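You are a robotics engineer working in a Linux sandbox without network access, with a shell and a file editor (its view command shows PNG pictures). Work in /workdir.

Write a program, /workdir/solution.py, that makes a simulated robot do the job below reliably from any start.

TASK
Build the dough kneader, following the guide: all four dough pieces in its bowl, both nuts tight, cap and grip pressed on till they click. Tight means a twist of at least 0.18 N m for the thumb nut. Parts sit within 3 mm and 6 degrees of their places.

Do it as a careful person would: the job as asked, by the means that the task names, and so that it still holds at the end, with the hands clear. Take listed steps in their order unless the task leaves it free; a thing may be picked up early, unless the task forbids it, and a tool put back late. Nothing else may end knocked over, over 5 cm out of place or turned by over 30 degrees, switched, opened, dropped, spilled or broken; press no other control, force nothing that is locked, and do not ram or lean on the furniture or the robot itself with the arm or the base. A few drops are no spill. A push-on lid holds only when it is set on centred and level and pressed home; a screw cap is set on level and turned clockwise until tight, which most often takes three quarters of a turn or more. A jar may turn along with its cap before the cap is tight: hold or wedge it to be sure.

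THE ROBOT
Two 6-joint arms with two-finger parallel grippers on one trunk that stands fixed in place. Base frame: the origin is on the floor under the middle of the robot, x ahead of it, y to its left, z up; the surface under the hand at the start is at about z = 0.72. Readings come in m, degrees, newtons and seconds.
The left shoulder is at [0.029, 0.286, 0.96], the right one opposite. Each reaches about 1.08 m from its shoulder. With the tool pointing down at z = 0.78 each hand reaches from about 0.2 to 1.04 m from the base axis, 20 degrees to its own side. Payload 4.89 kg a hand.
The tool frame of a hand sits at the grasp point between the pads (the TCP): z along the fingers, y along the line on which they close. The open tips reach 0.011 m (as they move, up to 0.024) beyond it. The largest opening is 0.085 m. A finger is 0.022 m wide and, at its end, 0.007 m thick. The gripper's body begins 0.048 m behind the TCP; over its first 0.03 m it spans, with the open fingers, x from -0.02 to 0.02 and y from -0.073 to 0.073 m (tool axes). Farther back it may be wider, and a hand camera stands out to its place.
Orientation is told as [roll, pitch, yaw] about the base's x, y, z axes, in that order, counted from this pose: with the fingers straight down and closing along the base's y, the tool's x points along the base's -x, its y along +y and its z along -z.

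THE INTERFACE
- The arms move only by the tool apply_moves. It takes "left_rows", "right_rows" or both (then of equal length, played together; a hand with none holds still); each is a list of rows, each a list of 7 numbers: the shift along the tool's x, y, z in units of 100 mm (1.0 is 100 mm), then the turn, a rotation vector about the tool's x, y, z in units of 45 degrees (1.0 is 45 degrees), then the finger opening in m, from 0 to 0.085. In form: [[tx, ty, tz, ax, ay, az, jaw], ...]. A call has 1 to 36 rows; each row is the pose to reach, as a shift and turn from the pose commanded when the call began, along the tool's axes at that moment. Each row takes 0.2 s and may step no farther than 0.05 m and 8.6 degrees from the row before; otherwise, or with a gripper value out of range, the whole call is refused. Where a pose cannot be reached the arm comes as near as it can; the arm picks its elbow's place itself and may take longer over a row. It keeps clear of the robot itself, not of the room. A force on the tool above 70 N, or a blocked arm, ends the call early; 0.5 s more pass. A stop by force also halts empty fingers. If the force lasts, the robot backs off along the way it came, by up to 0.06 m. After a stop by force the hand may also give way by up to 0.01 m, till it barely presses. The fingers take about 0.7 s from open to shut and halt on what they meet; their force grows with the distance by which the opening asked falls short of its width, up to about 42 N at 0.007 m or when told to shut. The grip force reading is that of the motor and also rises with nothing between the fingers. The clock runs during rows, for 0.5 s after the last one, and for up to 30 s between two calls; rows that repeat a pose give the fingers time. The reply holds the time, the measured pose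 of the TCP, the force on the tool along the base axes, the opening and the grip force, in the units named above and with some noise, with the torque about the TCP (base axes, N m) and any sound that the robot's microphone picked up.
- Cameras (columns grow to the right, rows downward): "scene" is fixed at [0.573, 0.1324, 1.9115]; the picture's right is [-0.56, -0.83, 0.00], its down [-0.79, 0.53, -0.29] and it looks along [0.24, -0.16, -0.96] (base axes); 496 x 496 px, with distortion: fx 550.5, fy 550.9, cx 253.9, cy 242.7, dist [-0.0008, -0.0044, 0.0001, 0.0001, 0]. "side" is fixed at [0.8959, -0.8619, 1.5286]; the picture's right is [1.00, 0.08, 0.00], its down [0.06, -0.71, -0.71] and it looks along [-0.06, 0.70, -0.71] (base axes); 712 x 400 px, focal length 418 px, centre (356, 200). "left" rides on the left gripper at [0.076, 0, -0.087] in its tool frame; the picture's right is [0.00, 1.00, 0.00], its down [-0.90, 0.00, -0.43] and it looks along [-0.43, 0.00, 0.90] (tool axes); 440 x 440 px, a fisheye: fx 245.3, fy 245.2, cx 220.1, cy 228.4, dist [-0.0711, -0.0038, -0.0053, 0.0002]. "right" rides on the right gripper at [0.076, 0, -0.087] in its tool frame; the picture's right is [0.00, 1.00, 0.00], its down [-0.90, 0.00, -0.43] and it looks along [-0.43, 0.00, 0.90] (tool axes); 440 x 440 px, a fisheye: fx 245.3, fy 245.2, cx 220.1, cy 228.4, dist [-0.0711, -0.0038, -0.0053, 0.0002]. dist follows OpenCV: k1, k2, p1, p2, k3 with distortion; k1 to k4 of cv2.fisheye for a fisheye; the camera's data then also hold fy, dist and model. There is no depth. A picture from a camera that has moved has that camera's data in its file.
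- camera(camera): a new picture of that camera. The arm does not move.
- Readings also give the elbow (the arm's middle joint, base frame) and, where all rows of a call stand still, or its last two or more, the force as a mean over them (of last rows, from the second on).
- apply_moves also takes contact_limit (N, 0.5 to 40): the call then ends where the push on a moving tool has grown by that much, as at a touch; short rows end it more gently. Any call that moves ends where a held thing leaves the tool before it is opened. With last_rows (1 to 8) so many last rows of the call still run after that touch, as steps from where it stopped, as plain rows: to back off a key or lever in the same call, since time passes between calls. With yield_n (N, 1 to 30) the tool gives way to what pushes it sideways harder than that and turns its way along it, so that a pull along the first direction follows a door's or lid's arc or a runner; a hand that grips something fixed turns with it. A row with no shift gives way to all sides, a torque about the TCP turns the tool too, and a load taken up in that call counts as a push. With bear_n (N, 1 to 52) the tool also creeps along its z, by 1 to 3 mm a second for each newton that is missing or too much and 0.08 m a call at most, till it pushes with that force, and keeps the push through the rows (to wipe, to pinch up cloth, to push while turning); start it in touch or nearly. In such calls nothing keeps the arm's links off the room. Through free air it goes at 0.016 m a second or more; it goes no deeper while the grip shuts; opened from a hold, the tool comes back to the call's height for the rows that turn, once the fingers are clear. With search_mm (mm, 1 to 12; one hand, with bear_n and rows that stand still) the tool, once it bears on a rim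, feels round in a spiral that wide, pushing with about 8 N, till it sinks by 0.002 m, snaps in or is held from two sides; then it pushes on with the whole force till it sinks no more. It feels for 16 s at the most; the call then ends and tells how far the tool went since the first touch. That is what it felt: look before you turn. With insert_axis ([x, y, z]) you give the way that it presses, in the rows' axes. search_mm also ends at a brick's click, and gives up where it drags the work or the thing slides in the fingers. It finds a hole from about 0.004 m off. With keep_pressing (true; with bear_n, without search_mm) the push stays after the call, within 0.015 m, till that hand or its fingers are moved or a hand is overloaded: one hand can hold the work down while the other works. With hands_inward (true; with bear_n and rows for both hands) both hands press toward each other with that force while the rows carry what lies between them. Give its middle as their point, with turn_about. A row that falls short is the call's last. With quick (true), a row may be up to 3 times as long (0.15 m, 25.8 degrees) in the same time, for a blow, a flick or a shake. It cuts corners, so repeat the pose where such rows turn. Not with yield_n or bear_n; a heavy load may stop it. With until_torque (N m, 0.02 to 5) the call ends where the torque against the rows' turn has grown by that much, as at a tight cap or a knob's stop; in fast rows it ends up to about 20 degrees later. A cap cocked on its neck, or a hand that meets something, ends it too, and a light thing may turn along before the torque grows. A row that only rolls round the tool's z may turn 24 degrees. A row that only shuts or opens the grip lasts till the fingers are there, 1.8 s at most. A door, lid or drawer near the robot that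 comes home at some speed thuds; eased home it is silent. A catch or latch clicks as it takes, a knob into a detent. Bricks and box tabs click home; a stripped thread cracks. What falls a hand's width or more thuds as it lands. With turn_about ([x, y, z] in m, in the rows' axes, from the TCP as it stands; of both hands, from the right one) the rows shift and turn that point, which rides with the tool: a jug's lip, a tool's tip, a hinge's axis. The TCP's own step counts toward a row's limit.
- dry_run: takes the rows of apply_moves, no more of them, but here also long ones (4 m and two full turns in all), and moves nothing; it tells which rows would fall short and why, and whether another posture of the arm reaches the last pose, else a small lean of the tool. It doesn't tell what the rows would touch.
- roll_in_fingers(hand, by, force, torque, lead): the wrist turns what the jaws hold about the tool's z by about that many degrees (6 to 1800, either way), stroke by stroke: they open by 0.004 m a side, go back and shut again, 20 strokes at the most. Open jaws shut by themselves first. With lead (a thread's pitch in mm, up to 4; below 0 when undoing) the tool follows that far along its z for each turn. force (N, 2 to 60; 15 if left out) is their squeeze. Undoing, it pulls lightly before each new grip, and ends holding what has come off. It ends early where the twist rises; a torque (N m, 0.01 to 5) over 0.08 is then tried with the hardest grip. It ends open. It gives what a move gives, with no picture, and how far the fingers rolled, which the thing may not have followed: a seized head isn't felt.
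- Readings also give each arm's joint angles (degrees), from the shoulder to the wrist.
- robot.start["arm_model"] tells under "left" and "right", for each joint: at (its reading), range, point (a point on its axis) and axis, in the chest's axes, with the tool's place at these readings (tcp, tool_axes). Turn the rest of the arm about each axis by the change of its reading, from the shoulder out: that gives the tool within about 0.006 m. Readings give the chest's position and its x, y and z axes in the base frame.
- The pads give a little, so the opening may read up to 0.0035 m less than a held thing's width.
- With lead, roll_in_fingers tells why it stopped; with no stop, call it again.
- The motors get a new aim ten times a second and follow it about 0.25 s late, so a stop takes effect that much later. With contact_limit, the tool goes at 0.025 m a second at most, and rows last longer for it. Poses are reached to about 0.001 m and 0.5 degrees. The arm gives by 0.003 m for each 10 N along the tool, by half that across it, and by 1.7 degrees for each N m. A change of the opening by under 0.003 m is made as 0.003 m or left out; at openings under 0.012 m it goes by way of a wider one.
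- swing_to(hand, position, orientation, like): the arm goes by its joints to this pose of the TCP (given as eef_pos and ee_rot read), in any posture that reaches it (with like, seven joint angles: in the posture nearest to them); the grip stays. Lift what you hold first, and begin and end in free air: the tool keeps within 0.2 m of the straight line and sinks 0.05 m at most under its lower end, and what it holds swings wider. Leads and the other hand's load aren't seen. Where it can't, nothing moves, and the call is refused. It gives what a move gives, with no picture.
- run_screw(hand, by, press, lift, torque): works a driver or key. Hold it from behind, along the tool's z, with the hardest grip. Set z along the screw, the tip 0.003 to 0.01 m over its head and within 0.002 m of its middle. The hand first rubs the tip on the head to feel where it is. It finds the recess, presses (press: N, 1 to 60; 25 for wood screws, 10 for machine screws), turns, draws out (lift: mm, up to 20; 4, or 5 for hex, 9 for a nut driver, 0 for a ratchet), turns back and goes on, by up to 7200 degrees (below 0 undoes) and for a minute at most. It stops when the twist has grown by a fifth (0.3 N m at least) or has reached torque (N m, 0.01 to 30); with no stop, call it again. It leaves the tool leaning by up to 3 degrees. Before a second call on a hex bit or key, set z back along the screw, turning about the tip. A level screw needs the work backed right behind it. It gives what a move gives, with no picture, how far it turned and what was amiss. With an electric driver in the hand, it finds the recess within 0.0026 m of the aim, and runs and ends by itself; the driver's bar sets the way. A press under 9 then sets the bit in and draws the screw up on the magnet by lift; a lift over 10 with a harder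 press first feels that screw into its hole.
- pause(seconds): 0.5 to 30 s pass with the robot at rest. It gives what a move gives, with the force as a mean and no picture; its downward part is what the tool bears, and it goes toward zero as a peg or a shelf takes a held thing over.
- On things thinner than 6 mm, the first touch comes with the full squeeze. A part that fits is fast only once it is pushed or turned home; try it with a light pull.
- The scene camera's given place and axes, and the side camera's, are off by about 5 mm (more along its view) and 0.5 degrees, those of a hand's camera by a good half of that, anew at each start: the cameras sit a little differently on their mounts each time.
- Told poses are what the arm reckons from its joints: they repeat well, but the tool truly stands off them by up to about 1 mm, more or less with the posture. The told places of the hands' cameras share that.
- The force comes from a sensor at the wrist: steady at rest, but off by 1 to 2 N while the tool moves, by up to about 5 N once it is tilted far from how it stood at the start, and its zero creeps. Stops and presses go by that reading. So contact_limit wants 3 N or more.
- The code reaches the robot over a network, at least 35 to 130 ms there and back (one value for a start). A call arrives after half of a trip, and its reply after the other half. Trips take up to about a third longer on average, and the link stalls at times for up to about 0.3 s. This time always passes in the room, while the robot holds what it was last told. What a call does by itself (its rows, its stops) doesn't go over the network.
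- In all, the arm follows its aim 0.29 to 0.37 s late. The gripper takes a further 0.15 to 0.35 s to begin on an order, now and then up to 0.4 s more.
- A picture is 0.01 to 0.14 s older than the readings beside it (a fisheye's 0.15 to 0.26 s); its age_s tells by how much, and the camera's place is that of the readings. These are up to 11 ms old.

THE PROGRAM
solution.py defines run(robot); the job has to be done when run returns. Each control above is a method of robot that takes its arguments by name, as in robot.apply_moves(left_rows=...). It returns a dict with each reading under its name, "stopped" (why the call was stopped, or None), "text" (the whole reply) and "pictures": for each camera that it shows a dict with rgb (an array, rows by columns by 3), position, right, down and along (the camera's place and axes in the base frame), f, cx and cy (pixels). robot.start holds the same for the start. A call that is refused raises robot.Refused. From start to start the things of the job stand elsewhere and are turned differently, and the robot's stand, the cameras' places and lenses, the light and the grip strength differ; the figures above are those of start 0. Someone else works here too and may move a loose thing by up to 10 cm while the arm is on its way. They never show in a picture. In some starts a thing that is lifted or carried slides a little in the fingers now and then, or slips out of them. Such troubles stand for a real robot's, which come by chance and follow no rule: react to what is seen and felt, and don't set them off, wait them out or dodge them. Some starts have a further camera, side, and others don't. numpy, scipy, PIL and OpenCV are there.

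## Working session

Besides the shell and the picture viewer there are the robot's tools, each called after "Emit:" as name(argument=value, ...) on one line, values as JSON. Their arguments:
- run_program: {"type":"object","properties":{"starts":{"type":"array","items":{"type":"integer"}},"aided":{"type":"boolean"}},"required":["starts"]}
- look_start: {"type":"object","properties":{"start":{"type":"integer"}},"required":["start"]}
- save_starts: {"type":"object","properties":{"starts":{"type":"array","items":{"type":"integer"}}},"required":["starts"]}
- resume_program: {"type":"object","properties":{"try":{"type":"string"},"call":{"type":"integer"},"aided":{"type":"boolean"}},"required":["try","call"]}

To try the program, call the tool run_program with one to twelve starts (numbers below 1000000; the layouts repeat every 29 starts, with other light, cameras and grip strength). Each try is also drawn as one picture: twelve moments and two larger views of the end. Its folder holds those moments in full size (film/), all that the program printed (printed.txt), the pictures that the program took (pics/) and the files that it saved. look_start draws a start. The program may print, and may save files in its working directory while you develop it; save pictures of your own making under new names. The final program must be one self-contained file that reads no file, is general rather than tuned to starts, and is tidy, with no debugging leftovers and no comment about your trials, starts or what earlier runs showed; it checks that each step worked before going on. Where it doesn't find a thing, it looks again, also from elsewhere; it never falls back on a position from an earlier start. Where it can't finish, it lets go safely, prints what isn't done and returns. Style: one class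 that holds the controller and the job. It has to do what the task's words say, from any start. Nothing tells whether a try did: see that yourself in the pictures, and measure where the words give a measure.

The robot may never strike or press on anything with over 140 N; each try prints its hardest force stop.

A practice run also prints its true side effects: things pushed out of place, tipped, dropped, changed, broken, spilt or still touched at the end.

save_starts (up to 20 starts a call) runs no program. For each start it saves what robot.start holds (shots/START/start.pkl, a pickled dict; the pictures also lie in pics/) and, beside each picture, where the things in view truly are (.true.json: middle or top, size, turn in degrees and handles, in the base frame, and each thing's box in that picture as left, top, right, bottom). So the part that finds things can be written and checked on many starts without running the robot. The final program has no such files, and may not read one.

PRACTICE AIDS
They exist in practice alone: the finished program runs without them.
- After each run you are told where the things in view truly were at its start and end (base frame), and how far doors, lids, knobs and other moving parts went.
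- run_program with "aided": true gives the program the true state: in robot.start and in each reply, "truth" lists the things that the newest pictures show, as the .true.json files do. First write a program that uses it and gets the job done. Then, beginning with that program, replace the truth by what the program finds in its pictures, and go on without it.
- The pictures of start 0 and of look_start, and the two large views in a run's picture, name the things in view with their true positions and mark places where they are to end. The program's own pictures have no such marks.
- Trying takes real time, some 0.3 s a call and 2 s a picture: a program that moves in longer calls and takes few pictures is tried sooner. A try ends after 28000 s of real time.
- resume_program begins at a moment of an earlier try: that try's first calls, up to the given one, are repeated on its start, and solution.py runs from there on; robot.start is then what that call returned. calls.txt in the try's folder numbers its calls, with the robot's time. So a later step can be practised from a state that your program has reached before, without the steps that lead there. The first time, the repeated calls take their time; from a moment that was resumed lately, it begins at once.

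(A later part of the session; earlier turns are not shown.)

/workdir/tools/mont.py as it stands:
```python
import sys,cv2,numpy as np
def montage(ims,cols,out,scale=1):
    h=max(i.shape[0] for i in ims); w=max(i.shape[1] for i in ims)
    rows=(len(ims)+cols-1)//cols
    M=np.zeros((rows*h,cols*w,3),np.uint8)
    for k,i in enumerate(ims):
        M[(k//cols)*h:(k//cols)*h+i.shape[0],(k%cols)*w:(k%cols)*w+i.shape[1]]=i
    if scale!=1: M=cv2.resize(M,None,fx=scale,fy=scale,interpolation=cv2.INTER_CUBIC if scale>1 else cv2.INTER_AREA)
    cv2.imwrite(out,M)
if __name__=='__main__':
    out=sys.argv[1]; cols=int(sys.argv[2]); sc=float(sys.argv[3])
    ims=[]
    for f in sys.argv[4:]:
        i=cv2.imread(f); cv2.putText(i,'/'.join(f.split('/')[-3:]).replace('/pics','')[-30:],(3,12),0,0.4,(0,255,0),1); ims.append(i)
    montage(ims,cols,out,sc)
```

```bash
cd /workdir; cat src/a_geom.py src/c_map.py
```

```text
"""Builds the dough kneader, following its guide.

The parts are found by fitting their outlines to pictures of the hand cameras. Grasps and paths are
planned against a height map of what was found, and each step is checked by touch and by sight.
Lengths are in metres and angles in degrees, except that shapes are written in millimetres.
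"""
import functools
import itertools
from types import SimpleNamespace

import cv2
import numpy as np
from scipy.spatial.transform import Rotation

MM = 0.001
X, Y, Z = np.eye(3)
HANDS = ("right", "left")
OTHER = {"right": "left", "left": "right"}
TABLE_HEIGHT = 0.72
BOARD_SIZE = np.array([0.33, 0.88, 0.009])


# ---------------------------------------------------------------- poses (4 x 4 matrices)

def frame(position=(0, 0, 0), axes=np.eye(3)):
    pose = np.eye(4)
    pose[:3, :3], pose[:3, 3] = axes, position
    return pose


def shift(x, y, z):
    return frame((x, y, z))


def turn(axis, degrees):
    return frame(axes=cv2.Rodrigues(np.radians(degrees) * np.asarray(axis, float))[0])


def inverse(pose):
    return frame(-pose[:3, :3].T @ pose[:3, 3], pose[:3, :3].T)


def carry(pose, points):
    return points @ pose[:3, :3].T + pose[:3, 3]


def rotation_vector(pose):
    return Rotation.from_matrix(pose[:3, :3]).as_rotvec(degrees=True)


def unit(vectors):
    return vectors / (np.linalg.norm(vectors, axis=-1, keepdims=True) + 1e-12)


def dot(a, b):
    return np.sum(a * b, -1)


def angle_between(a, b):
    return np.degrees(np.arccos(np.clip(dot(unit(a), unit(b)), -1, 1)))


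def heading(vector):
    return np.degrees(np.arctan2(vector[1], vector[0]))


def lean(pose):
    return angle_between(pose[:3, 2], Z)


def aligned(pose, axis):
    """The pose, turned the shortest way about its origin so that its z lies along the axis."""
    normal = np.cross(pose[:3, 2], axis)
    swing = turn(unit(normal), angle_between(pose[:3, 2], axis))
    return frame(pose[:3, 3], (swing @ pose)[:3, :3])


def flat(vector):
    return vector * [1, 1, 0]


def lattice(*ranges):
    return np.stack(np.meshgrid(*ranges, indexing="ij"), -1)


# ---------------------------------------------------------------- shapes

def lathe(*levels, x=0, hole=False):
    """A round solid, from levels of (height, radius)."""
    rows = [(z, x, r, r) for z, r in levels]
    return SimpleNamespace(levels=np.array(rows) * MM, round=True, hole=hole)


def block(*levels, hole=False):
    """A square solid, from levels of (height, first x, last x, half width)."""
    rows = [(z, (a + b) / 2, abs(b - a) / 2, half) for z, a, b, half in levels]
    return SimpleNamespace(levels=np.array(rows) * MM, round=False, hole=hole)


def inside(solids, points):
    result = np.zeros(points.shape[:-1], bool)
    for solid in solids:
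        heights = solid.levels[:, 0]
        margin = 0.05 * MM if solid.hole else -0.05 * MM
        within = (points[..., 2] > heights[0] - margin) & (points[..., 2] < heights[-1] + margin)
        x, y, z = points[within].T
        middle, half_x, half_y = (np.interp(z, heights, column) for column in solid.levels.T[1:])
        if solid.round:
            within[within] = np.hypot(x - middle, y) < half_x + margin
        else:
            within[within] = (abs(x - middle) < half_x + margin) & (abs(y) < half_y + margin)
        result = result & ~within if solid.hole else result | within
    return result


def mesh_edges(solid, step):
    """The edges of a solid's mesh: their two ends and the normals of the two faces that meet."""
    z, middle, half_x, half_y = solid.levels.T[..., None]
    if solid.round:
        sides = int(np.clip(2 * np.pi * half_x.max() / step, 28, 120))
        angles = np.arange(sides) * 2 * np.pi / sides
        across, along = np.cos(angles), np.sin(angles)
    else:
        across, along = np.array([[1, -1, -1, 1], [1, 1, -1, -1]])
    corner = np.stack([middle + half_x * across, half_y * along, z + 0 * across], -1)
    following = np.roll(corner, -1, 1)
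    side = following - corner
    faces = unit(np.cross(side[:-1] + side[1:], np.diff(corner, axis=0)))
    lid = np.broadcast_to(Z, faces[:1].shape)
    closed = np.concatenate([-lid, faces, lid])
    rings = np.stack([corner, following, closed[:-1], closed[1:]], -2)
    ribs = np.stack([corner[:-1], corner[1:], np.roll(faces, 1, 1), faces], -2)
    return np.concatenate([rings, ribs]).reshape(-1, 4, 3)


def shape(*solids, step=2 * MM, lumps=0):
    """Solids (a hole cuts those before it), with samples of their edges and of their surface.

    `lumps` is by how many pixels the real outline may stray from theirs.
    """
    edges = np.concatenate([mesh_edges(solid, step) for solid in solids])
    lengths = np.linalg.norm(edges[:, 1] - edges[:, 0], axis=1)
    counts = np.ceil(lengths / step).astype(int)
    start, end, first, second = np.repeat(edges, counts, 0).transpose(1, 0, 2)
    part = np.concatenate([(np.arange(n) + 0.5) / n for n in counts])[:, None]
    points = start + part * (end - start)
    around = inside(solids, points[:, None] + 0.3 * MM * lattice(*[(-1, 1)] * 3).reshape(-1, 3))
    real = around.any(1) & ~around.all(1)
    low, high = points[real].min(0), points[real].max(0)
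    grid = lattice(*(np.arange(a + step / 4, b, step) for a, b in zip(low, high)))
    full = np.pad(inside(solids, grid), 1)
    core = np.all([np.roll(full, way, axis) for way in (-1, 1) for axis in range(3)], 0)
    cloud = np.concatenate([points[real], grid[(full & ~core)[1:-1, 1:-1, 1:-1]]])
    return SimpleNamespace(
        solids=solids, points=points[real], spans=((end - start) / np.repeat(counts, counts)[:, None])[real],
        first=first[real], second=second[real], sharp=(dot(first, second) < 0.7)[real],
        lumps=lumps, cloud=cloud, centre=(low + high) / 2, radius=np.linalg.norm(high - low) / 2)


def blade(side):
    return block((2.5, 12 * side, 52.6 * side, 2.5), (17.2, 12 * side, 55.3 * side, 2.5),
                 (39.7, 47.6 * side, 59.4 * side, 2.5))


POST_X = 106
CRANK_PIN_X = 61
SHAPES = {
    "board": shape(block((0, -165, 165, 440), (9, -165, 165, 440)), step=8 * MM),
    "base": shape(
        block((0, -100, 100, 55), (6, -100, 100, 55)), block((6, -123.8, 123.8, 79.4), (17.9, -123.3, 123.3, 78.9)),
        lathe((17.9, 69.5), (25.7, 68.8)), lathe((17.9, 64.7), (25.7, 68), hole=True),
        *[lathe((17.9, 8.9), (114, 8.9), (114, 3.2), (138, 3.2), x=x) for x in (-POST_X, POST_X)], step=3 * MM),
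    "bowl": shape(
        lathe((0, 62), (80, 84.7)), lathe((3.5, 59.5), (80, 82), hole=True), lathe((3.5, 3), (19.5, 3)), step=3 * MM),
    "paddle": shape(
        lathe((0, 16), (18, 12.8), (18, 7.1), (113, 7.1)), blade(1), blade(-1),
        block((113, -4.4, 4.4, 4.4), (126, -4.4, 4.4, 4.4)), lathe((126, 2.1), (135.6, 2.1))),
    "dough": shape(
        lathe(*[(17 - 17 * np.cos(a), 20 * np.sin(a)) for a in np.radians(np.arange(10, 171, 16))]), lumps=3),
    "bar": shape(
        block((0, -122, 122, 20), (11.7, -122, 122, 20)), lathe((0, 11.7), (11.7, 11.7), hole=True),
        *[lathe((0, 4.4), (11.7, 4.4), x=x, hole=True) for x in (-POST_X, POST_X)], step=3 * MM),
    "nut": shape(lathe((0, 8.9), (5, 8.9), (5, 13.9), (18, 13.9)), lathe((0, 3.8), (18, 3.8), hole=True)),
    "bush": shape(lathe((0, 10.5), (11, 10.5), (11, 17), (21, 17)), lathe((0, 8.2), (21, 7.3), hole=True)),
    "crank": shape(
        block((0, -14, 75, 13), (14.1, -14, 75, 13)), block((0, -4.7, 4.7, 4.7), (14.1, -4.7, 4.7, 4.7), hole=True),
        lathe((14.1, 3.4), (35.2, 3.4), x=CRANK_PIN_X)),
    "cap": shape(
        lathe((0, 11), (11.7, 11), (14.2, 6.5), (15, 1)), lathe((0, 3.8), (9, 2.5), hole=True), step=1.5 * MM),
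    "grip": shape(lathe((0, 10.8), (36, 13.4), (43.2, 7.7)), lathe((0, 5.6), (22, 3.6), hole=True)),
}


# ---------------------------------------------------------------- the robot's build

UPPER_ARM, FOREARM, WRIST_OFFSET, WRIST_LINK, TOOL_LENGTH = 0.425, 0.392, 0.134, 0.1, 0.242
JOINT_LIMITS = np.array([[-160, -90, 9, -60, 15, -170], [160, 108, 155, 268, 165, 170]])
CAMERA_PLACE = np.array([0.076, 0, -0.087])
CAMERA_PITCH = 25.5
TOOL_DOWN = turn(Y, 180)


def arm_side(hand):
    """+1 for the right arm and -1 for the left, and where its first two joint axes cross."""
    side = 1 if hand == "right" else -1
    return side, np.array([0.06, -0.42 * side, 0.96])


def arm_pose(hand, joints):
    """The tool's pose, and the elbow and the wrist's joints, at these joint angles."""
    side, shoulder = arm_side(hand)
    pan, lift, bend, wrist, swing, roll = np.radians(joints)
    out = np.array([np.cos(pan), side * np.sin(pan), 0])
    across = side * np.array([-out[1], out[0], 0])
    elbow = shoulder + UPPER_ARM * (np.sin(lift) * out + np.cos(lift) * Z)
    first = elbow + FOREARM * (np.sin(lift + bend) * out + np.cos(lift + bend) * Z)
    pitch = lift + bend - wrist
    link = np.cos(pitch) * out - np.sin(pitch) * Z
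    second = first + WRIST_OFFSET * across
    third = second + WRIST_LINK * link
    z = np.cos(swing) * across - np.sin(swing) * (np.cos(pitch) * Z + np.sin(pitch) * out)
    x = -np.cos(roll) * link - side * np.sin(roll) * np.cross(z, link)
    tool = frame(third + TOOL_LENGTH * z, np.stack([x, np.cross(z, x), z], 1))
    return tool, np.array([elbow, first, second, third])


def arm_joints(hand, tools):
    """The joint angles for tool poses, elbow up. Out of reach they are not within the limits."""
    side, shoulder = arm_side(hand)
    x, y, z, position = np.moveaxis(tools[..., :3, :], -1, 0)
    third = position - TOOL_LENGTH * z - shoulder
    radius = np.hypot(third[..., 0], third[..., 1])
    pan = np.arctan2(third[..., 1], third[..., 0]) - side * np.arcsin(WRIST_OFFSET / np.maximum(radius, 0.25))
    out = np.stack([np.cos(pan), np.sin(pan), 0 * pan], -1)
    pitch = np.arctan2(-dot(z, out), -z[..., 2])
    link = np.cos(pitch)[..., None] * out - np.sin(pitch)[..., None] * Z
    first = third - WRIST_LINK * link
    ahead, above = dot(first, out), first[..., 2]
    cosine = (ahead ** 2 + above ** 2 - UPPER_ARM ** 2 - FOREARM ** 2) / (2 * UPPER_ARM * FOREARM)
    bend = np.arccos(np.clip(cosine, -1, 1)) * (radius > 0.25)
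    lift = np.arctan2(ahead, above) - np.arctan2(FOREARM * np.sin(bend), UPPER_ARM + FOREARM * cosine)
    swing = np.arccos(np.clip(side * np.cross(out, z)[..., 2], -1, 1))
    roll = side * np.arctan2(dot(link, y), -dot(link, x))
    return np.degrees(np.stack([side * pan, lift, bend, lift + bend - pitch, swing, roll], -1))


def within_limits(joints):
    return np.all((joints >= JOINT_LIMITS[0]) & (joints <= JOINT_LIMITS[1]), -1)


def reach_to(hand, points):
    return np.linalg.norm((points - arm_side(hand)[1])[..., :2], axis=-1)


def nearer_hand(point):
    return min(HANDS, key=lambda hand: reach_to(hand, point))


def fingertip(opening):
    """How far the fingertips reach beyond the TCP."""
    return np.interp(opening, [0, 0.03, 0.05, 0.07, 0.085], [0.0241, 0.0237, 0.021, 0.0165, 0.0111])


def finger_pieces(opening):
    """The pad and the linkage of each finger, as convex pieces: corners in the tool's frame."""
    inner, tip = opening / 2 / MM, fingertip(opening) / MM
    knee_y, knee_z = np.interp(opening, [0, 0.085], [64, 73]), np.interp(opening, [0, 0.085], [-56, -84])
    outlines = [
        (11, [(inner, tip), (inner + 8, tip), (inner + 13, tip - 38), (inner, tip - 38)]),
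        (19, [(inner + 6, tip - 33), (inner + 31, tip - 38), (knee_y, knee_z), (12, -80)])]
    return [np.array([(x, side * y, z) for x in (-half, half) for y, z in outline]) * MM
            for side in (-1, 1) for half, outline in outlines]


def body_pieces():
    """The gripper's body, the box on its back and its camera, like finger_pieces."""
    boxes = [(-20, 20, 38, -100, -46), (-38, 38, 38, -200, -100), (-56, -30, 19, -118, -78), (30, 102, 15, -122, -79)]
    return [np.array([(x, y, z) for x in (x0, x1) for y, z in ((-half, z0), (half, z0), (half, z1), (-half, z1))]) * MM
            for x0, x1, half, z0, z1 in boxes]


def skin(piece, step):
    """Points on the faces of a six-sided piece."""
    corners = piece.reshape(2, 4, 3)[:, [0, 1, 3, 2]].reshape(2, 2, 2, 3)
    counts = [int(np.linalg.norm(np.diff(corners, axis=k), axis=-1).max() / step) + 2 for k in range(3)]
    parts = lattice(*(np.linspace(0, 1, n) for n in counts)).reshape(-1, 3)
    parts = parts[((parts == 0) | (parts == 1)).any(1)]
    weights = np.stack([1 - parts, parts], -1)
    return np.einsum("ni,nj,nk,ijkd->nd", *weights.transpose(1, 0, 2), corners)


# ---------------------------------------------------------------- the height map

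CELL = 2 * MM
MAP_CORNER = np.array([-0.42, -0.76])
MAP_CELLS = (400, 760)
GUIDE_HALF_WIDTH, GUIDE_SLOPE, GUIDE_HEIGHT = 0.215, 1.7, 0.28
CLUTTER_GAP, CLUTTER_HEIGHT = 0.07, 0.12


def map_points():
    return lattice(*(corner + CELL * np.arange(n) for corner, n in zip(MAP_CORNER, MAP_CELLS)))


def map_cells(local):
    cells = np.rint((local[..., :2] - MAP_CORNER) / CELL).astype(int)
    return cells[..., 0].clip(0, MAP_CELLS[0] - 1), cells[..., 1].clip(0, MAP_CELLS[1] - 1)


def ground_heights():
    """In the board's frame: the floor that parts rest on, room for the guide, and room for clutter further out."""
    x, y = np.moveaxis(map_points(), -1, 0)
    floor = BOARD_SIZE[2] * ((abs(x) < BOARD_SIZE[0] / 2) & (abs(y) < BOARD_SIZE[1] / 2))
    guide = np.clip((x - BOARD_SIZE[0] / 2) * GUIDE_SLOPE, 0, GUIDE_HEIGHT) * (abs(y) < GUIDE_HALF_WIDTH)
    clutter = np.clip((abs(y) - BOARD_SIZE[1] / 2 - CLUTTER_GAP) * 2.5, 0, CLUTTER_HEIGHT)
    return np.maximum.accumulate([floor, guide, clutter]).astype(np.float32)


FLOOR, BARE_GROUND, WARY_GROUND = ground_heights()


def widened(heights, margin):
    size = 2 * round(margin / CELL) + 1
    return cv2.dilate(heights, cv2.getStructuringElement(cv2.MORPH_ELLIPSE, (size, size)))


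def lowest(thing):
    return carry(thing.pose, thing.shape.points)[:, 2].min()


def footprint(board, thing):
    return map_cells(carry(inverse(board.pose) @ thing.pose, thing.shape.cloud))


def make_relief(board, ground, things):
    """Heights of all that stands about, widened a little for close work and more for travel."""
    heights = ground.copy()
    to_board = inverse(board.pose)
    for thing in things:
        local = carry(to_board @ thing.pose, thing.shape.cloud)
        np.maximum.at(heights, map_cells(local), local[:, 2].astype(np.float32))
    return SimpleNamespace(
        board=board, to_board=to_board, exact=heights, near=widened(heights, 4 * MM), far=widened(heights, 22 * MM) + 15 * MM)


def headroom(relief, heights, points):
    local = carry(relief.to_board, points)
    return np.min(local[..., 2] - heights[map_cells(local)])


BODY_POINTS = np.concatenate([skin(piece, 10 * MM) for piece in body_pieces()])
ARM_SHELL = np.array([(0, 0, -52)] + [(35 * np.cos(a), 35 * np.sin(a), -38) for a in np.arange(6) * np.pi / 3]) * MM


def hand_points(*openings):
    """Points on the gripper at these openings, in the tool's frame."""
    return np.concatenate([skin(piece, 6 * MM) for opening in openings for piece in finger_pieces(opening)] + [BODY_POINTS])


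def arm_clearance(hand, joints, points, relief, heights):
    """The least height of the arm, and of these points of its tool, over the relief."""
    tool, links = arm_pose(hand, joints)
    links = np.vstack([links, carry(tool, -0.2 * Z)])
    axis = np.linspace(links[:-1], links[1:], 7).reshape(-1, 1, 3)
    return min(headroom(relief, heights, carry(tool, points)), headroom(relief, relief.far, axis + ARM_SHELL))
```

```bash
cd /workdir; cat src/b_vis.py src/d_find.py
```

```text
# ---------------------------------------------------------------- pictures

SIGHT_STEPS = np.array([0.5, 1, 2, 3.5, 5, 7, 10, 13, 17, 22, 28, 35, 44, 55, 68, 84, 104, 130]) * MM


def make_mount():
    """How a hand's camera truly sits against its told place, and how well that is known."""
    return SimpleNamespace(pose=np.eye(4), certainty=np.diag(20 * np.repeat([0.003, 0.005], 3) ** -2.0))


def make_view(picture, tool=None, opening=None, mount=None):
    """A picture with its camera. A hand camera's told place is corrected by the shared `mount`."""
    told = frame(picture["position"], np.stack([picture[k] for k in ("right", "down", "along")], 1))
    rgb = np.asarray(picture["rgb"], np.uint8)
    view = SimpleNamespace(
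        told=told, mount=mount or make_mount(),
        image=cv2.GaussianBlur(rgb.astype(np.float32), (0, 0), 0.6),
        fisheye=picture.get("model") == "fisheye", dist=picture.get("dist", np.zeros(4)),
        focal=np.array([picture["f"], picture.get("fy", picture["f"])]),
        middle=np.array([picture["cx"], picture["cy"]]), usable=np.zeros(rgb.shape[:2], np.uint8))
    view.usable[3:-3, 3:-3] = 1
    if view.fisheye:
        pixels = lattice(np.arange(rgb.shape[0]), np.arange(rgb.shape[1]))[..., ::-1]
        view.usable[np.linalg.norm(pixels - view.middle, axis=-1) > 0.96 * picture["f"]] = 0
        gripper = np.concatenate([skin(piece, 1.5 * MM) for piece in finger_pieces(opening) + body_pieces()[:1]])
        columns, rows = project(view, carry(tool, gripper)).clip(0, len(rgb) - 1).astype(int).T
        view.usable[rows, columns] = 0
        view.usable = cv2.erode(view.usable, np.ones((9, 9), np.uint8))
    return view


def camera_pose(view):
    return view.told @ view.mount.pose


def project(view, points):
    camera = camera_pose(view)
    local = (points - camera[:3, 3]) @ camera[:3, :3]
    off_axis = np.hypot(local[..., 0], local[..., 1]) + 1e-12
    if view.fisheye:
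        spread, terms = np.arctan2(off_axis, local[..., 2]), view.dist[:4]
    else:
        spread, terms = np.minimum(off_axis / np.maximum(local[..., 2], 1e-6), 2), view.dist[:2]
    bent = spread * np.polyval([*terms[::-1], 1], spread ** 2)
    return view.middle + view.focal * local[..., :2] * (bent / off_axis)[..., None]


def sample(image, pixels):
    return cv2.remap(image, pixels.astype(np.float32), None, cv2.INTER_LINEAR)


def in_picture(view, pixels):
    height, width = view.usable.shape
    columns, rows = np.moveaxis(np.rint(pixels).astype(int), -1, 0)
    return view.usable[rows.clip(0, height - 1), columns.clip(0, width - 1)] > 0


def hidden(thing, points, eye):
    """Which points the thing hides from the eye."""
    local, eye = carry(inverse(thing.pose), points), carry(inverse(thing.pose), eye)
    ways = unit(eye - local)
    to_centre = thing.shape.centre - local
    ahead = dot(to_centre, ways)
    passing = np.linalg.norm(to_centre - np.maximum(ahead, 0)[:, None] * ways, axis=1) < thing.shape.radius
    if passing.any():
        steps = SIGHT_STEPS[SIGHT_STEPS < ahead.max() + thing.shape.radius]
        rays = local[passing, None] + steps[:, None] * ways[passing, None]
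        passing[passing] = inside(thing.shape.solids, rays).any(1)
    return passing


def outline(thing, eye, others=()):
    """Indices of the edge samples that show from the eye: sharp edges and silhouettes."""
    form = thing.shape
    ways = carry(inverse(thing.pose), eye) - form.points
    grazing = dot(ways, form.first) * dot(ways, form.second) < 0
    shown = np.flatnonzero(form.sharp | grazing)
    for cover in (thing, *(other for other in others if other is not thing)):
        if len(shown):
            shown = shown[~hidden(cover, carry(thing.pose, form.points[shown]), eye)]
    return shown


def find_edges(view, pixels, normals, width):
    """For each point, the offset along its normal to the likeliest edge, and that edge's support (0 to 1)."""
    offsets = np.arange(-int(2.5 * width + 2), int(2.5 * width + 2) + 0.1, 0.5)
    line = pixels[:, None] + offsets[:, None] * normals[:, None]
    aside = (normals[:, ::-1] * [1, -1])[:, None]
    before, middle, after = (sample(view.image, line + k * aside) for k in (-1, 0, 1))
    profile = (before + middle + after) / 3
    across = np.linalg.norm(profile[:, 2:] - profile[:, :-2], axis=2)
    along = np.linalg.norm(after - before, axis=2)[:, 2:-2] / 2
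    slope = across[:, 1:-1]
    contrast = np.maximum(slope - along - 1, 0) / (profile[:, 2:-2].mean(2) + 40)
    peak = (slope >= across[:, :-2]) & (slope > across[:, 2:])
    rise, bend = across[:, :-2] - across[:, 2:], across[:, :-2] - 2 * slope + across[:, 2:]
    places = offsets[2:-2] + 0.25 * np.clip(rise / np.minimum(bend, -1e-6), -1, 1)
    support = peak * contrast / (contrast + 0.06) * np.exp(-0.5 * (places / width) ** 2)
    best = np.arange(len(pixels)), support.argmax(1)
    return places[best], support[best]


def edge_terms(thing, view, shown, width):
    """How the thing's edges lie against the picture's, and how that changes as they move."""
    points = carry(thing.pose, thing.shape.points[shown])
    pixels = project(view, points + 1e-4 * np.eye(4, 3, -1)[:, None])
    seen = in_picture(view, pixels[0])
    if seen.sum() < 5:
        return None
    slopes = (pixels[1:] - pixels[0])[:, seen] / 1e-4
    spans = np.einsum("nk,knd->nd", thing.shape.spans[shown][seen] @ thing.pose[:3, :3].T, slopes)
    normals = unit(spans)[:, ::-1] * [1, -1]
    offsets, support = find_edges(view, pixels[0, seen], normals, max(width, thing.shape.lumps))
    return SimpleNamespace(
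        points=points[seen], slopes=np.einsum("nd,knd->nk", normals, slopes), offsets=offsets,
        support=support, lengths=np.minimum(np.linalg.norm(spans, axis=1), 4))


def twist_slopes(terms, pivot):
    """The edges' change with a shift and with a turn about the pivot."""
    return np.hstack([terms.slopes, np.cross(terms.points - pivot, terms.slopes)])


def twisted(pose, twist, pivot):
    return frame(pivot + twist[:3]) @ turn(twist[3:], np.degrees(1)) @ frame(-pivot) @ pose


def centre(thing):
    return carry(thing.pose, thing.shape.centre)


def in_sight(thing, view):
    return in_picture(view, project(view, carry(thing.pose, thing.shape.points[::20]))).mean() > 0.2


def make_thing(kind, pose):
    return SimpleNamespace(
        kind=kind, shape=SHAPES[kind], pose=pose, score=0.0, match=0.0, hand=None, lost=False, placed=False, fast=False)


def double(thing):
    return make_thing(thing.kind, thing.pose)


def fit(thing, views, widths=(6, 3, 1.5, 1), others=(), freedom=np.eye(6), give=(0.01, 0.3), riders=()):
    """Moves the thing, and its riders with it, till the edges lie on those of the pictures, and rates the match.

    `freedom` holds, as columns, the twists that it may make; `give` is the shift (m) and the turn
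    (radians) that are plausible from where it starts.
    """
    stiffness = np.diag(np.repeat(give, 3) ** -2.0) * 20
    group, moved = (thing, *riders), np.zeros(6)
    for width in widths:
        shown = [(member, view, outline(member, camera_pose(view)[:3, 3], (*others, *group)))
                 for member in group for view in views]
        for _ in range(2):
            pivot, normal, pull = centre(thing), stiffness.copy(), -stiffness @ moved
            found = [terms for sight in shown if (terms := edge_terms(*sight, width))]
            for terms in found:
                slopes = twist_slopes(terms, pivot)
                weighted = slopes.T * terms.support ** 2 * terms.lengths / width
                normal += weighted @ slopes
                pull += weighted @ terms.offsets
            twist = freedom @ np.linalg.solve(freedom.T @ normal @ freedom, freedom.T @ pull)
            for member in group:
                member.pose = twisted(member.pose, twist, pivot)
            moved += twist
    length = sum(terms.lengths.sum() for terms in found)
    thing.match = sum(terms.support @ terms.lengths for terms in found) / max(length, 20)
    thing.score = (thing.match - 0.25) * length
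    return thing


def calibrate(thing, views, widths, others=()):
    """Fits a thing and the mount of the camera that took the views together. The board stays level on the table."""
    mount, moved = views[0].mount, np.zeros(6)
    stiffness = np.zeros((12, 12))
    stiffness[:6, :6], stiffness[6:, 6:] = np.diag(np.repeat([0.003, 0.03], 3) ** -2.0), mount.certainty
    if thing.kind == "board":
        stiffness[2:5, 2:5] = 1e14 * np.eye(3)
    for width in widths:
        shown = [outline(thing, camera_pose(view)[:3, 3], others) for view in views]
        for _ in range(2):
            pivot, normal, pull = centre(thing), stiffness.copy(), -stiffness[:, 6:] @ moved
            for view, indices in zip(views, shown):
                terms, camera = edge_terms(thing, view, indices, width), camera_pose(view)
                if terms:
                    own = -twist_slopes(terms, camera[:3, 3]) @ np.kron(np.eye(2), camera[:3, :3])
                    slopes = np.hstack([twist_slopes(terms, pivot), own])
                    weighted = slopes.T * terms.support ** 2 * terms.lengths / width
                    normal += weighted @ slopes
                    pull += weighted @ terms.offsets
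            twist = np.linalg.solve(normal, pull)
            thing.pose = twisted(thing.pose, twist[:6], pivot)
            mount.pose = mount.pose @ twisted(np.eye(4), twist[6:], np.zeros(3))
            moved += twist[6:]
    mount.certainty = np.linalg.inv(np.linalg.inv(normal)[6:, 6:])


def find_board(views):
    """The work board: a grey rectangle in a surround of wood. Its x points away from the robot."""
    cell = 0.01
    reach = np.arange(-1.3, 1.3, cell)
    points = lattice(reach, reach, [TABLE_HEIGHT])[:, :, 0]
    total, count = np.zeros((2, len(reach), len(reach)), np.float32)
    for view in views:
        pixels = project(view, points)
        colour, seen = sample(cv2.blur(view.image, (3, 3)), pixels) + 5, in_picture(view, pixels)
        total += seen * np.clip((np.log(colour[..., 0] / colour[..., 2]) - 0.4) / 0.2, -1, 1)
        count += seen
    wooden = total / np.maximum(count, 1)
    depth, length = np.rint(BOARD_SIZE[:2] / cell).astype(int)
    ahead = (points[..., 0] > 0.4) & (points[..., 0] < 1.1) & (abs(points[..., 1]) < 0.5)
    choices = []
    for yaw in np.arange(-90, 90, 1.5):
        spun = carry(turn(Z, yaw), points)
        turned = sample(wooden, (spun[..., 1::-1] - reach[0]) / cell)
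        core, inner, outer = (cv2.boxFilter(turned, -1, (length + k, depth + k), normalize=False) for k in (-8, 0, 8))
        score = np.where(ahead, (outer - inner) - (inner - core) - 0.2 * core, -np.inf)
        place = np.unravel_index(score.argmax(), score.shape)
        choices.append((score[place], frame(spun[place]) @ turn(Z, yaw)))
    board = make_thing("board", max(choices, key=lambda choice: choice[0])[1])
    return fit(board, views, (5, 3, 2), freedom=np.eye(6)[:, [0, 1, 5]])


# ---------------------------------------------------------------- finding parts

# How each part may rest (turns about its x and then its y), and after how many degrees it looks the same.
RESTS = {
    "base": [(0, 0, 180)], "bowl": [(0, 0, 0)], "dough": [(0, 0, 0)], "bar": [(0, 0, 180), (90, 0, 180)],
    "paddle": [(0, 0, 180), (96, 0, 360)],
    "crank": [(0, 0, 360), (90, 0, 360), (-90, 0, 360), (180, -16, 360), (0, -90, 360)],
    "nut": [(0, 0, 0), (180, 0, 0), (90, 0, 360), (48, 0, 360)],
    "bush": [(0, 0, 0), (180, 0, 0), (90, 0, 360), (60, 0, 360)],
    "cap": [(0, 0, 0), (180, 0, 0), (90, 0, 360)],
    "grip": [(0, 0, 0), (180, 0, 0), (86, 0, 360)],
}
# The logarithms of brightness, red to green and green to blue against the board, and how much they vary.
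COLOURS = {
    "base": ((-0.25, 0.85, 0), (0.5, 0.35, 0.2)), "bar": ((-0.25, 0.85, 0), (0.5, 0.35, 0.2)),
    "bowl": ((0, 0, 0), (0.6, 0.2, 0.2)), "paddle": ((0.05, 0.03, 0), (0.5, 0.15, 0.15)),
    "crank": ((0.2, 0, -0.05), (0.5, 0.12, 0.15)), "dough": ((0.35, 0.02, 0), (0.25, 0.1, 0.15)),
    "nut": ((-1.05, 0.02, -0.07), (0.35, 0.12, 0.15)), "bush": ((-0.4, 0.23, 0.95), (0.6, 0.15, 0.35)),
    "cap": ((-0.35, 0.95, 0), (0.4, 0.3, 0.2)), "grip": ((0, 0.23, 0.33), (0.35, 0.15, 0.16)),
}
ROUND = ("bowl", "nut", "bush", "cap", "grip")
LAYER = 4 * MM


def resting(kind, about_x, about_y, yaw):
    """The part's pose at rest on a floor at z = 0, with its middle over the origin."""
    axes = turn(Z, yaw) @ turn(Y, about_y) @ turn(X, about_x)
    middle = carry(axes, SHAPES[kind].centre)
    return shift(-middle[0], -middle[1], -carry(axes, SHAPES[kind].points)[:, 2].min()) @ axes


def rest_poses(kind):
    step = min(np.degrees(6 * MM / SHAPES[kind].radius), 20)
    return [resting(kind, about_x, about_y, yaw) for about_x, about_y, period in RESTS[kind]
            for yaw in np.linspace(0, period, int(period / step) or 1, endpoint=False)]


def settled(thing, placed):
    """The thing's pose, upright where it stands nearly so on the floor, and a round one with its x level."""
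    pose = thing.pose
    if thing.kind == "dough" or (not placed and thing.shape.radius < 0.03 and lean(pose) < 4):
        pose = aligned(pose, Z)
    if thing.kind in ROUND and 4 < lean(pose) < 176:
        pose = pose @ turn(Z, heading(pose[2, :2]) - 90)
    return frame(centre(thing) - carry(pose, thing.shape.centre)) @ pose


def board_colour(board, view):
    points = carry(board.pose, lattice(*(np.linspace(-0.45, 0.45, 40) * size for size in BOARD_SIZE[:2]), [BOARD_SIZE[2]])[:, :, 0])
    pixels = project(view, points)
    colours = sample(view.image, pixels)[in_picture(view, pixels)] + 3
    colours = colours[colours[:, 0] < 1.4 * colours[:, 2]]
    return np.median(colours, 0) if len(colours) > 20 else np.array([150, 150, 140], np.float32)


def make_mosaic(board, views, low, high):
    """The views laid over a window of the map, from which colours and edges at any height are read."""
    first, last = map_cells(np.array(low)), map_cells(np.array(high))
    window = np.s_[first[0]:last[0] + 1, first[1]:last[1] + 1]
    floor = cv2.GaussianBlur(FLOOR, (0, 0), 4)[window]
    mosaic = SimpleNamespace(board=board, views=views, window=window, layers={},
                             floor=np.dstack([map_points()[window], floor]))
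    total, weights = 0, 1e-6
    for view in views:
        colour, weight = laid_flat(mosaic, view, 12 * MM)
        total, weights = total + weight[..., None] * (colour + 3) / board_colour(board, view), weights + weight
    red, green, blue = np.moveaxis(np.log(total / weights[..., None] + 0.01), -1, 0)
    mosaic.colour = np.dstack([np.log((np.exp(red) + np.exp(green) + np.exp(blue)) / 3), red - green, green - blue])
    return mosaic


def laid_flat(mosaic, view, height):
    """The view's colours at this height over the mosaic's floor, and how well it sees each place."""
    rows, columns = mosaic.floor.shape[:2]
    coarse = cv2.resize(mosaic.floor, (columns // 3, rows // 3), interpolation=cv2.INTER_LINEAR)
    points = carry(mosaic.board.pose, coarse + height * Z)
    pixels = project(view, points)
    weight = in_picture(view, pixels) * np.clip(unit(camera_pose(view)[:3, 3] - points)[..., 2] - 0.55, 0, 0.3)
    pixels, weight = (cv2.resize(grid.astype(np.float32), (columns, rows)) for grid in (pixels, weight))
    return sample(view.image, pixels), weight


def edge_layer(mosaic, level):
    """Edges on which the views agree at this level, as cosine and sine of twice their direction."""
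    if level not in mosaic.layers:
        total, weights = 0, 0.05
        for view in mosaic.views:
            colour, weight = laid_flat(mosaic, view, level * LAYER)
            colour = cv2.log(cv2.GaussianBlur(colour, (0, 0), 0.7) + 30)
            by_x, by_y = (cv2.Sobel(colour, -1, *order, scale=1 / 8) for order in ((0, 1), (1, 0)))
            xx, yy, xy = (cv2.transform(a * b, np.ones((1, 3))) for a, b in ((by_x, by_x), (by_y, by_y), (by_x, by_y)))
            total = total + np.stack([xx - yy, 2 * xy]) * (weight / (xx + yy + 0.06 ** 2))
            weights = weights + weight
        mosaic.layers[level] = np.pad(total / weights, ((0, 0), (80, 80), (80, 80)))
    return mosaic.layers[level]


def edge_response(mosaic, kind, rest):
    """At each place of the mosaic, how well the edges suit the part resting so, on all of its sides."""
    model = make_thing(kind, rest)
    shown = outline(model, 3.0 * Z)
    points, spans = carry(rest, model.shape.points[shown]), model.shape.spans[shown] @ rest[:3, :3].T
    order = np.argsort(np.arctan2(points[:, 1], points[:, 0]))
    lengths = np.cumsum((np.hypot(*spans.T[:2]) * (points[:, 2] < 0.09))[order])
    sectors = order[np.searchsorted(lengths, (np.arange(60) + 0.5) / 60 * lengths[-1])].reshape(6, -1)
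    rows, columns = mosaic.floor.shape[:2]
    responses = np.zeros((len(sectors), rows, columns), np.float32)
    for picks, response in zip(sectors, responses):
        for point, span in zip(points[picks], spans[picks]):
            row, column = np.rint(point[:2] / CELL).astype(int) + 80
            layer = edge_layer(mosaic, round(point[2] / LAYER))[:, row:row + rows, column:column + columns]
            twice = 2 * np.arctan2(span[1], span[0])
            for channel, factor in zip(layer, (-np.cos(twice), -np.sin(twice))):
                cv2.scaleAdd(channel, factor / len(picks), response, response)
    return (responses.mean(0) + responses.min(0)) / 2


def colour_likeness(mosaic, kind):
    mean, spread = COLOURS[kind]
    likeness = np.exp(-0.5 * np.sum(((mosaic.colour - mean) / spread) ** 2, -1)).astype(np.float32)
    return cv2.GaussianBlur(likeness, (0, 0), min(0.25 * SHAPES[kind].radius / CELL, 8))


def best_fit(guesses, views, others):
    """The guess that fits best: all get a rough fit, and the better ones a fine one."""
    guesses = sorted((fit(guess, views, (5, 3), others) for guess in guesses), key=lambda guess: -guess.score)
    return max((fit(guess, views, (2, 1), others) for guess in guesses[:5]), key=lambda guess: guess.score)


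def distinct(finds, gap):
    """The finds that keep this gap from all that are listed before them."""
    kept = []
    for find in finds:
        if all(np.linalg.norm(centre(find) - centre(better)) > gap for better in kept):
            kept.append(find)
    return kept


def search(mosaic, kind, known, places=4, tries=7):
    """The likeliest finds of a kind of part apart from the known things, best first, each with its rating."""
    board = mosaic.board
    taken = make_relief(board, BARE_GROUND - FLOOR, known).near[mosaic.window] > 0.008
    likeness = colour_likeness(mosaic, kind)
    rests = rest_poses(kind)
    responses = np.array([edge_response(mosaic, kind, rest).astype(np.float16) for rest in rests])
    rating = responses.max(0).astype(np.float32) * (0.25 + likeness) * ~taken
    finds = []
    for _ in range(places):
        peak = np.unravel_index(rating.argmax(), rating.shape)
        if rating[peak] <= 0:
            break
        apart = np.linalg.norm(mosaic.floor - mosaic.floor[peak], axis=-1)
        nearby, spots, guesses = responses[:, apart < 4 * CELL], mosaic.floor[apart < 4 * CELL], []
        for k in np.argsort(-nearby.max(1)):
            pose = board.pose @ frame(spots[nearby[k].argmax()]) @ rests[k]
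            if len(guesses) < tries and all(np.trace(pose[:3, :3].T @ other.pose[:3, :3]) < 2.55 for other in guesses):
                guesses.append(make_thing(kind, pose))
        views = sorted((view for view in mosaic.views if in_sight(guesses[0], view)),
                       key=lambda view: np.linalg.norm(camera_pose(view)[:3, 3] - centre(guesses[0])))[:5]
        if views:
            finds.append(best_fit(guesses, views, known))
            finds[-1].rating = finds[-1].match * (0.25 + likeness[peak])
        rating[apart < 0.022] = 0
    return distinct(sorted(finds, key=lambda find: -find.rating), 0.015)
```

```bash
cd /workdir; cat dev/z_dev.py; cat tools/pic.py; ls runs/014_start7; ls tools
```

```text
import pickle, time, traceback, base64, os
NAMES = {'kneader base': 'base', 'kneader bowl': 'bowl', 'dough paddle': 'paddle', 'dough piece': 'dough', 'cross bar': 'bar',
         'brass bush': 'bush', 'crank arm': 'crank', 'thumb nut': 'nut', 'red cap': 'cap', 'wooden grip': 'grip'}
LOG = open('log.txt', 'w')
def log(*a): LOG.write(' '.join(str(x) for x in a) + '\n'); LOG.flush()
def mm(v): return '[' + ' '.join(f'{x * 1000:.1f}' for x in v) + ']'
_fit = fit
FITS = [None]
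def fit(thing, views, widths=(6, 3, 1.5, 1), *a, **k):
    before = thing.pose
    out = _fit(thing, views, widths, *a, **k)
    if FITS[0] and not (FITS[0] == 'follow_assembly' and len(widths) == 3 and widths[0] == 2 and out.match > 0.42):
        ch = inverse(before) @ out.pose
        log('     fit', FITS[0], thing.kind, f'match {out.match:.2f} score {out.score:.0f} moved', mm(centre(out) - carry(before, out.shape.centre)),
            'rot', np.round(rotation_vector(ch), 1))
    return out


class Dev(KneaderBuilder):
    def __init__(self, robot):
        super().__init__(robot)
        self.n = 0; self.truth = []; self.t0 = time.process_time(); self.quiet = False; self.pics = 0
        self.note_truth(robot.start)

    def note_truth(self, reply):
        for t in reply.get('truth') or []:
            if t['name'] in NAMES:
                k, c = NAMES[t['name']], np.array(t['centre'])
                same = [u for u in self.truth if u[0] == k]
                near = min(same, key=lambda u: np.linalg.norm(u[1] - c), default=None)
                if near is None or (np.linalg.norm(near[1] - c) > 0.015 and len(same) < SEARCH_ORDER.count(k)):
                    self.truth.append([k, c, t]); continue
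                d = np.linalg.norm(near[1] - c)
                if d > 0.0025 and not (self.held and self.held.kind == k) and not (k in ('dough', 'nut') and d > 0.015):
                    log('     TRUTH moved', k, mm(c - near[1]), 'to', mm(c), t['yaw'], t['tilt'])
                if not (k in ('dough', 'nut') and d > 0.015): near[1:] = c, t
        if reply.get('truth'): self.latest = reply['truth']

    def versus(self, kind, pose):
        c = carry(pose, SHAPES[kind].centre)
        T = [t for t in getattr(self, 'latest', []) if NAMES.get(t['name']) == kind]
        if not T: return f'at {mm(c)} lean {lean(pose):.1f}'
        t = min(T, key=lambda t: np.linalg.norm(t['centre'] - c))
        return f"at {mm(c)} lean {lean(pose):.1f} yaw {heading(pose[:3, 0]):.0f} | minus truth {mm(c - t['centre'])} tilt {t['tilt']} yaw {t['yaw']}"

    def call(self, control, **arguments):
        self.n += 1
        reply = super().call(control, **arguments)
        self.note_truth(reply)
        if control == 'camera':
            self.pics += 1
            h = arguments['camera']
            with open('views.pkl', 'ab') as f:
                pickle.dump(dict(n=self.n, hand=h, tool=self.tool(h), w=self.width(h), mount=self.mounts[h].pose, tag=FITS[0], truth=reply.get('truth'),
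                                 p={k: v for k, v in reply['pictures'][h].items() if k != 'rgb'}, held=self.held and self.held.kind, in_hand=self.in_hand,
                                 board=self.board.pose, things=[(t.kind, t.pose, t.placed, t.lost, t is self.held) for t in self.things]), f)
            if not self.quiet: log('   #', self.n, 'camera')
            return reply
        hand = arguments.get('hand') or ('left' if 'left_rows' in arguments else 'right')
        extra = ' | '.join(l for l in reply['text'].split('\n') if not l.startswith(('left_', 'right_', 'chest', 'time_s', 'left joints', 'right joints', 'stopped', 'truth')))
        if not self.quiet or reply['stopped'] or extra.strip():
            o = {k: (len(v) if k.endswith('rows') else v) for k, v in arguments.items() if k != 'insert_axis'}
            r = reply
            log('   #', self.n, f"{r['time_s']:.0f}s", ' '.join(f'{k.replace("_rows", "")}={v}' for k, v in o.items()), mm(r[hand + '_eef_pos']), r[hand + '_ee_rot'], 'F', r[hand + '_ft_force'],
                'T', r[hand + '_torque'], f"w {r[hand + '_gripper_width'] * 1000:.1f} f {r[hand + '_finger_force']}", ('STOP ' + r['stopped'][:150]) if r['stopped'] else '', extra[:200])
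        return reply

    def cross(self, hand, goal):
        q, self.quiet = self.quiet, True
        try: super().cross(hand, goal)
        finally: self.quiet = q

    def close_views(self, *a, **k):
        q, self.quiet = self.quiet, True
        try: return super().close_views(*a, **k)
        finally: self.quiet = q; log('   views till #', self.n)

    def high_views(self, *a, **k):
        q, self.quiet = self.quiet, True
        try: return super().high_views(*a, **k)
        finally: self.quiet = q; log('   high views till #', self.n)

    def find_parts(self):
        if getattr(self, 'resumed', False): return
        super().find_parts()
        for t in self.things: log('  found', t.kind, f'{t.match:.2f}', mm(centre(t)), f'{lean(t.pose):.0f}')

    def inspect(self, hand, thing):
        ok = super().inspect(hand, thing)
        log('  inspect', hand, thing.kind, 'placed' if thing.placed else '', ok, f'{thing.match:.2f}', self.versus(thing.kind, thing.pose))
        return ok

    def in_place(self, part):
        ok = super().in_place(part)
        if part.placed or ok: log('  in_place', part.kind, ok, '' if part.kind == 'dough' else np.round(np.array(self.misfit(part, part.pose)) * [1000, 1000, 1], 1), 'fast', part.fast)
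        return ok

    def persist(self, step, *arguments):
        def logged(*a):
            name = step.__name__ + ' ' + ' '.join(x.kind for x in a if hasattr(x, 'kind'))
            log(f"== {name} call {self.n} t {self.readings['time_s']:.0f} cpu {time.process_time() - self.t0:.0f} pics {self.pics}")
            self.save()
            try: return step(*a)
            except Setback as e:
                log('  SETBACK', e); raise
        return super().persist(logged, *arguments)

    def save(self):
        def plain(t): return {k: v for k, v in vars(t).items() if k != 'shape'}
        state = {k: v for k, v in vars(self).items() if k in ('opening', 'mounts', 'parked', 'active', 'in_hand', 'pinch_width', 'n')}
        os.makedirs('state', exist_ok=True)
        with open('states.pkl', 'ab') as f: pickle.dump((state, plain(self.board), [plain(t) for t in self.things]), f)

    def restore(self, blob):
        state, board, things = pickle.loads(base64.b64decode(blob))
        vars(self).update(state); self.resumed = True
        def rich(d):
            t = make_thing(d['kind'], d['pose']); vars(t).update(d); return t
        self.board, self.things = rich(board), [rich(t) for t in things]


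def _wrap(name, fits=False, show=None):
    def method(self, *a, **k):
        log('  >', name, *[x.kind if hasattr(x, 'kind') else x for x in a if hasattr(x, 'kind') or isinstance(x, str)])
        old, FITS[0] = FITS[0], name if fits else None
        try: return getattr(KneaderBuilder, name)(self, *a, **k)
        finally:
            FITS[0] = old
            if show and self.held: log('     held', self.versus(self.held.kind, self.tool(self.active) @ self.in_hand))
    if hasattr(KneaderBuilder, name): setattr(Dev, name, method)

for _n in ('pick', 'insert', 'set_down', 'fasten', 'tighten', 'pull_base', 'let_go'): _wrap(_n)
for _n in ('glance', 'follow_assembly'): _wrap(_n, True)
_wrap('check_hold', True, True)
RESUME = None


def run(robot):
    b = Dev(robot)
    if RESUME: b.restore(RESUME)
    try: b.run()
    except Exception:
        log(traceback.format_exc()); print(traceback.format_exc()[-600:])
    log(f"END call {b.n} t {b.readings['time_s']:.0f} cpu {time.process_time() - b.t0:.0f} pics {b.pics}")
import sys,glob,cv2
sys.path.insert(0,'/workdir/tools')
from mont import montage
def picfile(run,call):
    calls=[int(l.split()[0]) for l in open(f'/workdir/runs/{run}/calls.txt') if l.split()[-1]=='camera']
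    files=sorted((f for f in glob.glob(f'/workdir/runs/{run}/pics/*.png') if not f.split('/')[-1].startswith('000')),key=lambda f:int(f.split('/')[-1].split('_')[0]))
    calls=calls[-len(files):]
    k=max(i for i,c in enumerate(calls) if c<=call)
    return files[k],calls[k]
if __name__=='__main__':
    ims=[]
    for a in sys.argv[3:]:
        run,cs=a.split(':')
        for c in cs.split(','):
            f,c=picfile(run,int(c)); i=cv2.imread(f); cv2.putText(i,f'{run} #{c}',(3,14),0,0.5,(0,255,0),1); ims.append(i)
    montage(ims,int(sys.argv[1]),'/workdir/v/a.png',float(sys.argv[2]))
calls.txt
film
film.png
log.txt
pics
printed.txt
solution.py
state
states.pkl
views.pkl
build.sh
cam.py
full.py
lg.sh
mont.py
off.py
pic.py
rel.py
tab.py
```

```bash
cd /workdir; grep -n "^==\|SETBACK\|force on the tool" runs/014_start7/log.txt | grep -v "changed" | tail -50 | cut -c1-220; cat runs/014_start7/printed.txt | tail -5
```

```text
16:== set_up_base  call 50 t 107 cpu 47 pics 20
19:== advance bowl call 56 t 150 cpu 48 pics 23
50:== advance bowl call 85 t 210 cpu 50 pics 31
56:== advance paddle call 91 t 218 cpu 51 pics 34
86:== advance paddle call 119 t 284 cpu 53 pics 42
93:== advance dough call 125 t 296 cpu 54 pics 45
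119:== advance dough call 154 t 359 cpu 58 pics 52
125:== advance dough call 161 t 375 cpu 60 pics 55
148:== advance dough call 182 t 424 cpu 61 pics 59
154:== advance dough call 188 t 431 cpu 62 pics 62
161:  SETBACK the dough has moved
162:== advance dough call 196 t 447 cpu 63 pics 66
188:== advance dough call 232 t 523 cpu 65 pics 77
194:== advance dough call 238 t 531 cpu 67 pics 80
217:== advance dough call 259 t 573 cpu 68 pics 84
242:== advance dough call 287 t 637 cpu 71 pics 91
248:== advance bar call 294 t 651 cpu 72 pics 94
275:== advance bar call 314 t 696 cpu 73 pics 99
281:== advance nut call 320 t 708 cpu 75 pics 102
312:== advance nut call 344 t 928 cpu 78 pics 107
318:== advance nut call 350 t 938 cpu 79 pics 110
345:== advance nut call 370 t 976 cpu 81 pics 115
377:== advance nut call 395 t 1203 cpu 84 pics 120
384:== advance bush call 401 t 1215 cpu 85 pics 123
397:  SETBACK the fingers missed the bush
398:== advance bush call 415 t 1247 cpu 89 pics 127
412:  SETBACK the fingers missed the bush
413:== advance bush call 431 t 1283 cpu 92 pics 131
430:  SETBACK the fingers missed the bush
431:== advance bush call 462 t 1351 cpu 102 pics 142
448:  SETBACK the fingers missed the bush
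449:== advance bush call 492 t 1418 cpu 113 pics 153
466:  SETBACK the fingers missed the bush
467:== advance bush call 521 t 1481 cpu 122 pics 164
497:== advance bush call 557 t 1560 cpu 133 pics 176
508:   # 570 1587s right=4 [765.3 -472.1 763.1] [0.2, 44.9, 45.9] F [-0.1, 0.0, 1.5] T [0.03, -0.13, 0.03] w 0.0 f 25.6 STOP stopped in row 1 (right hand): the force on the tool passed its limit at 70 N (the readings are
511:  SETBACK the fingers missed the bush
512:== advance bush call 572 t 1591 cpu 136 pics 180
540:  SETBACK the fingers missed the bush
541:== advance bush call 601 t 1660 cpu 146 pics 191
559:  SETBACK the fingers missed the bush
560:== advance bush call 615 t 1692 cpu 149 pics 195
588:  SETBACK the fingers missed the bush
589:== advance bush call 643 t 1752 cpu 158 pics 206
617:  SETBACK the fingers missed the bush
618:== advance bush call 671 t 1814 cpu 167 pics 217
647:  SETBACK the fingers missed the bush
Not done: bush, crank, cap, grip (the fingers missed the bush).
```

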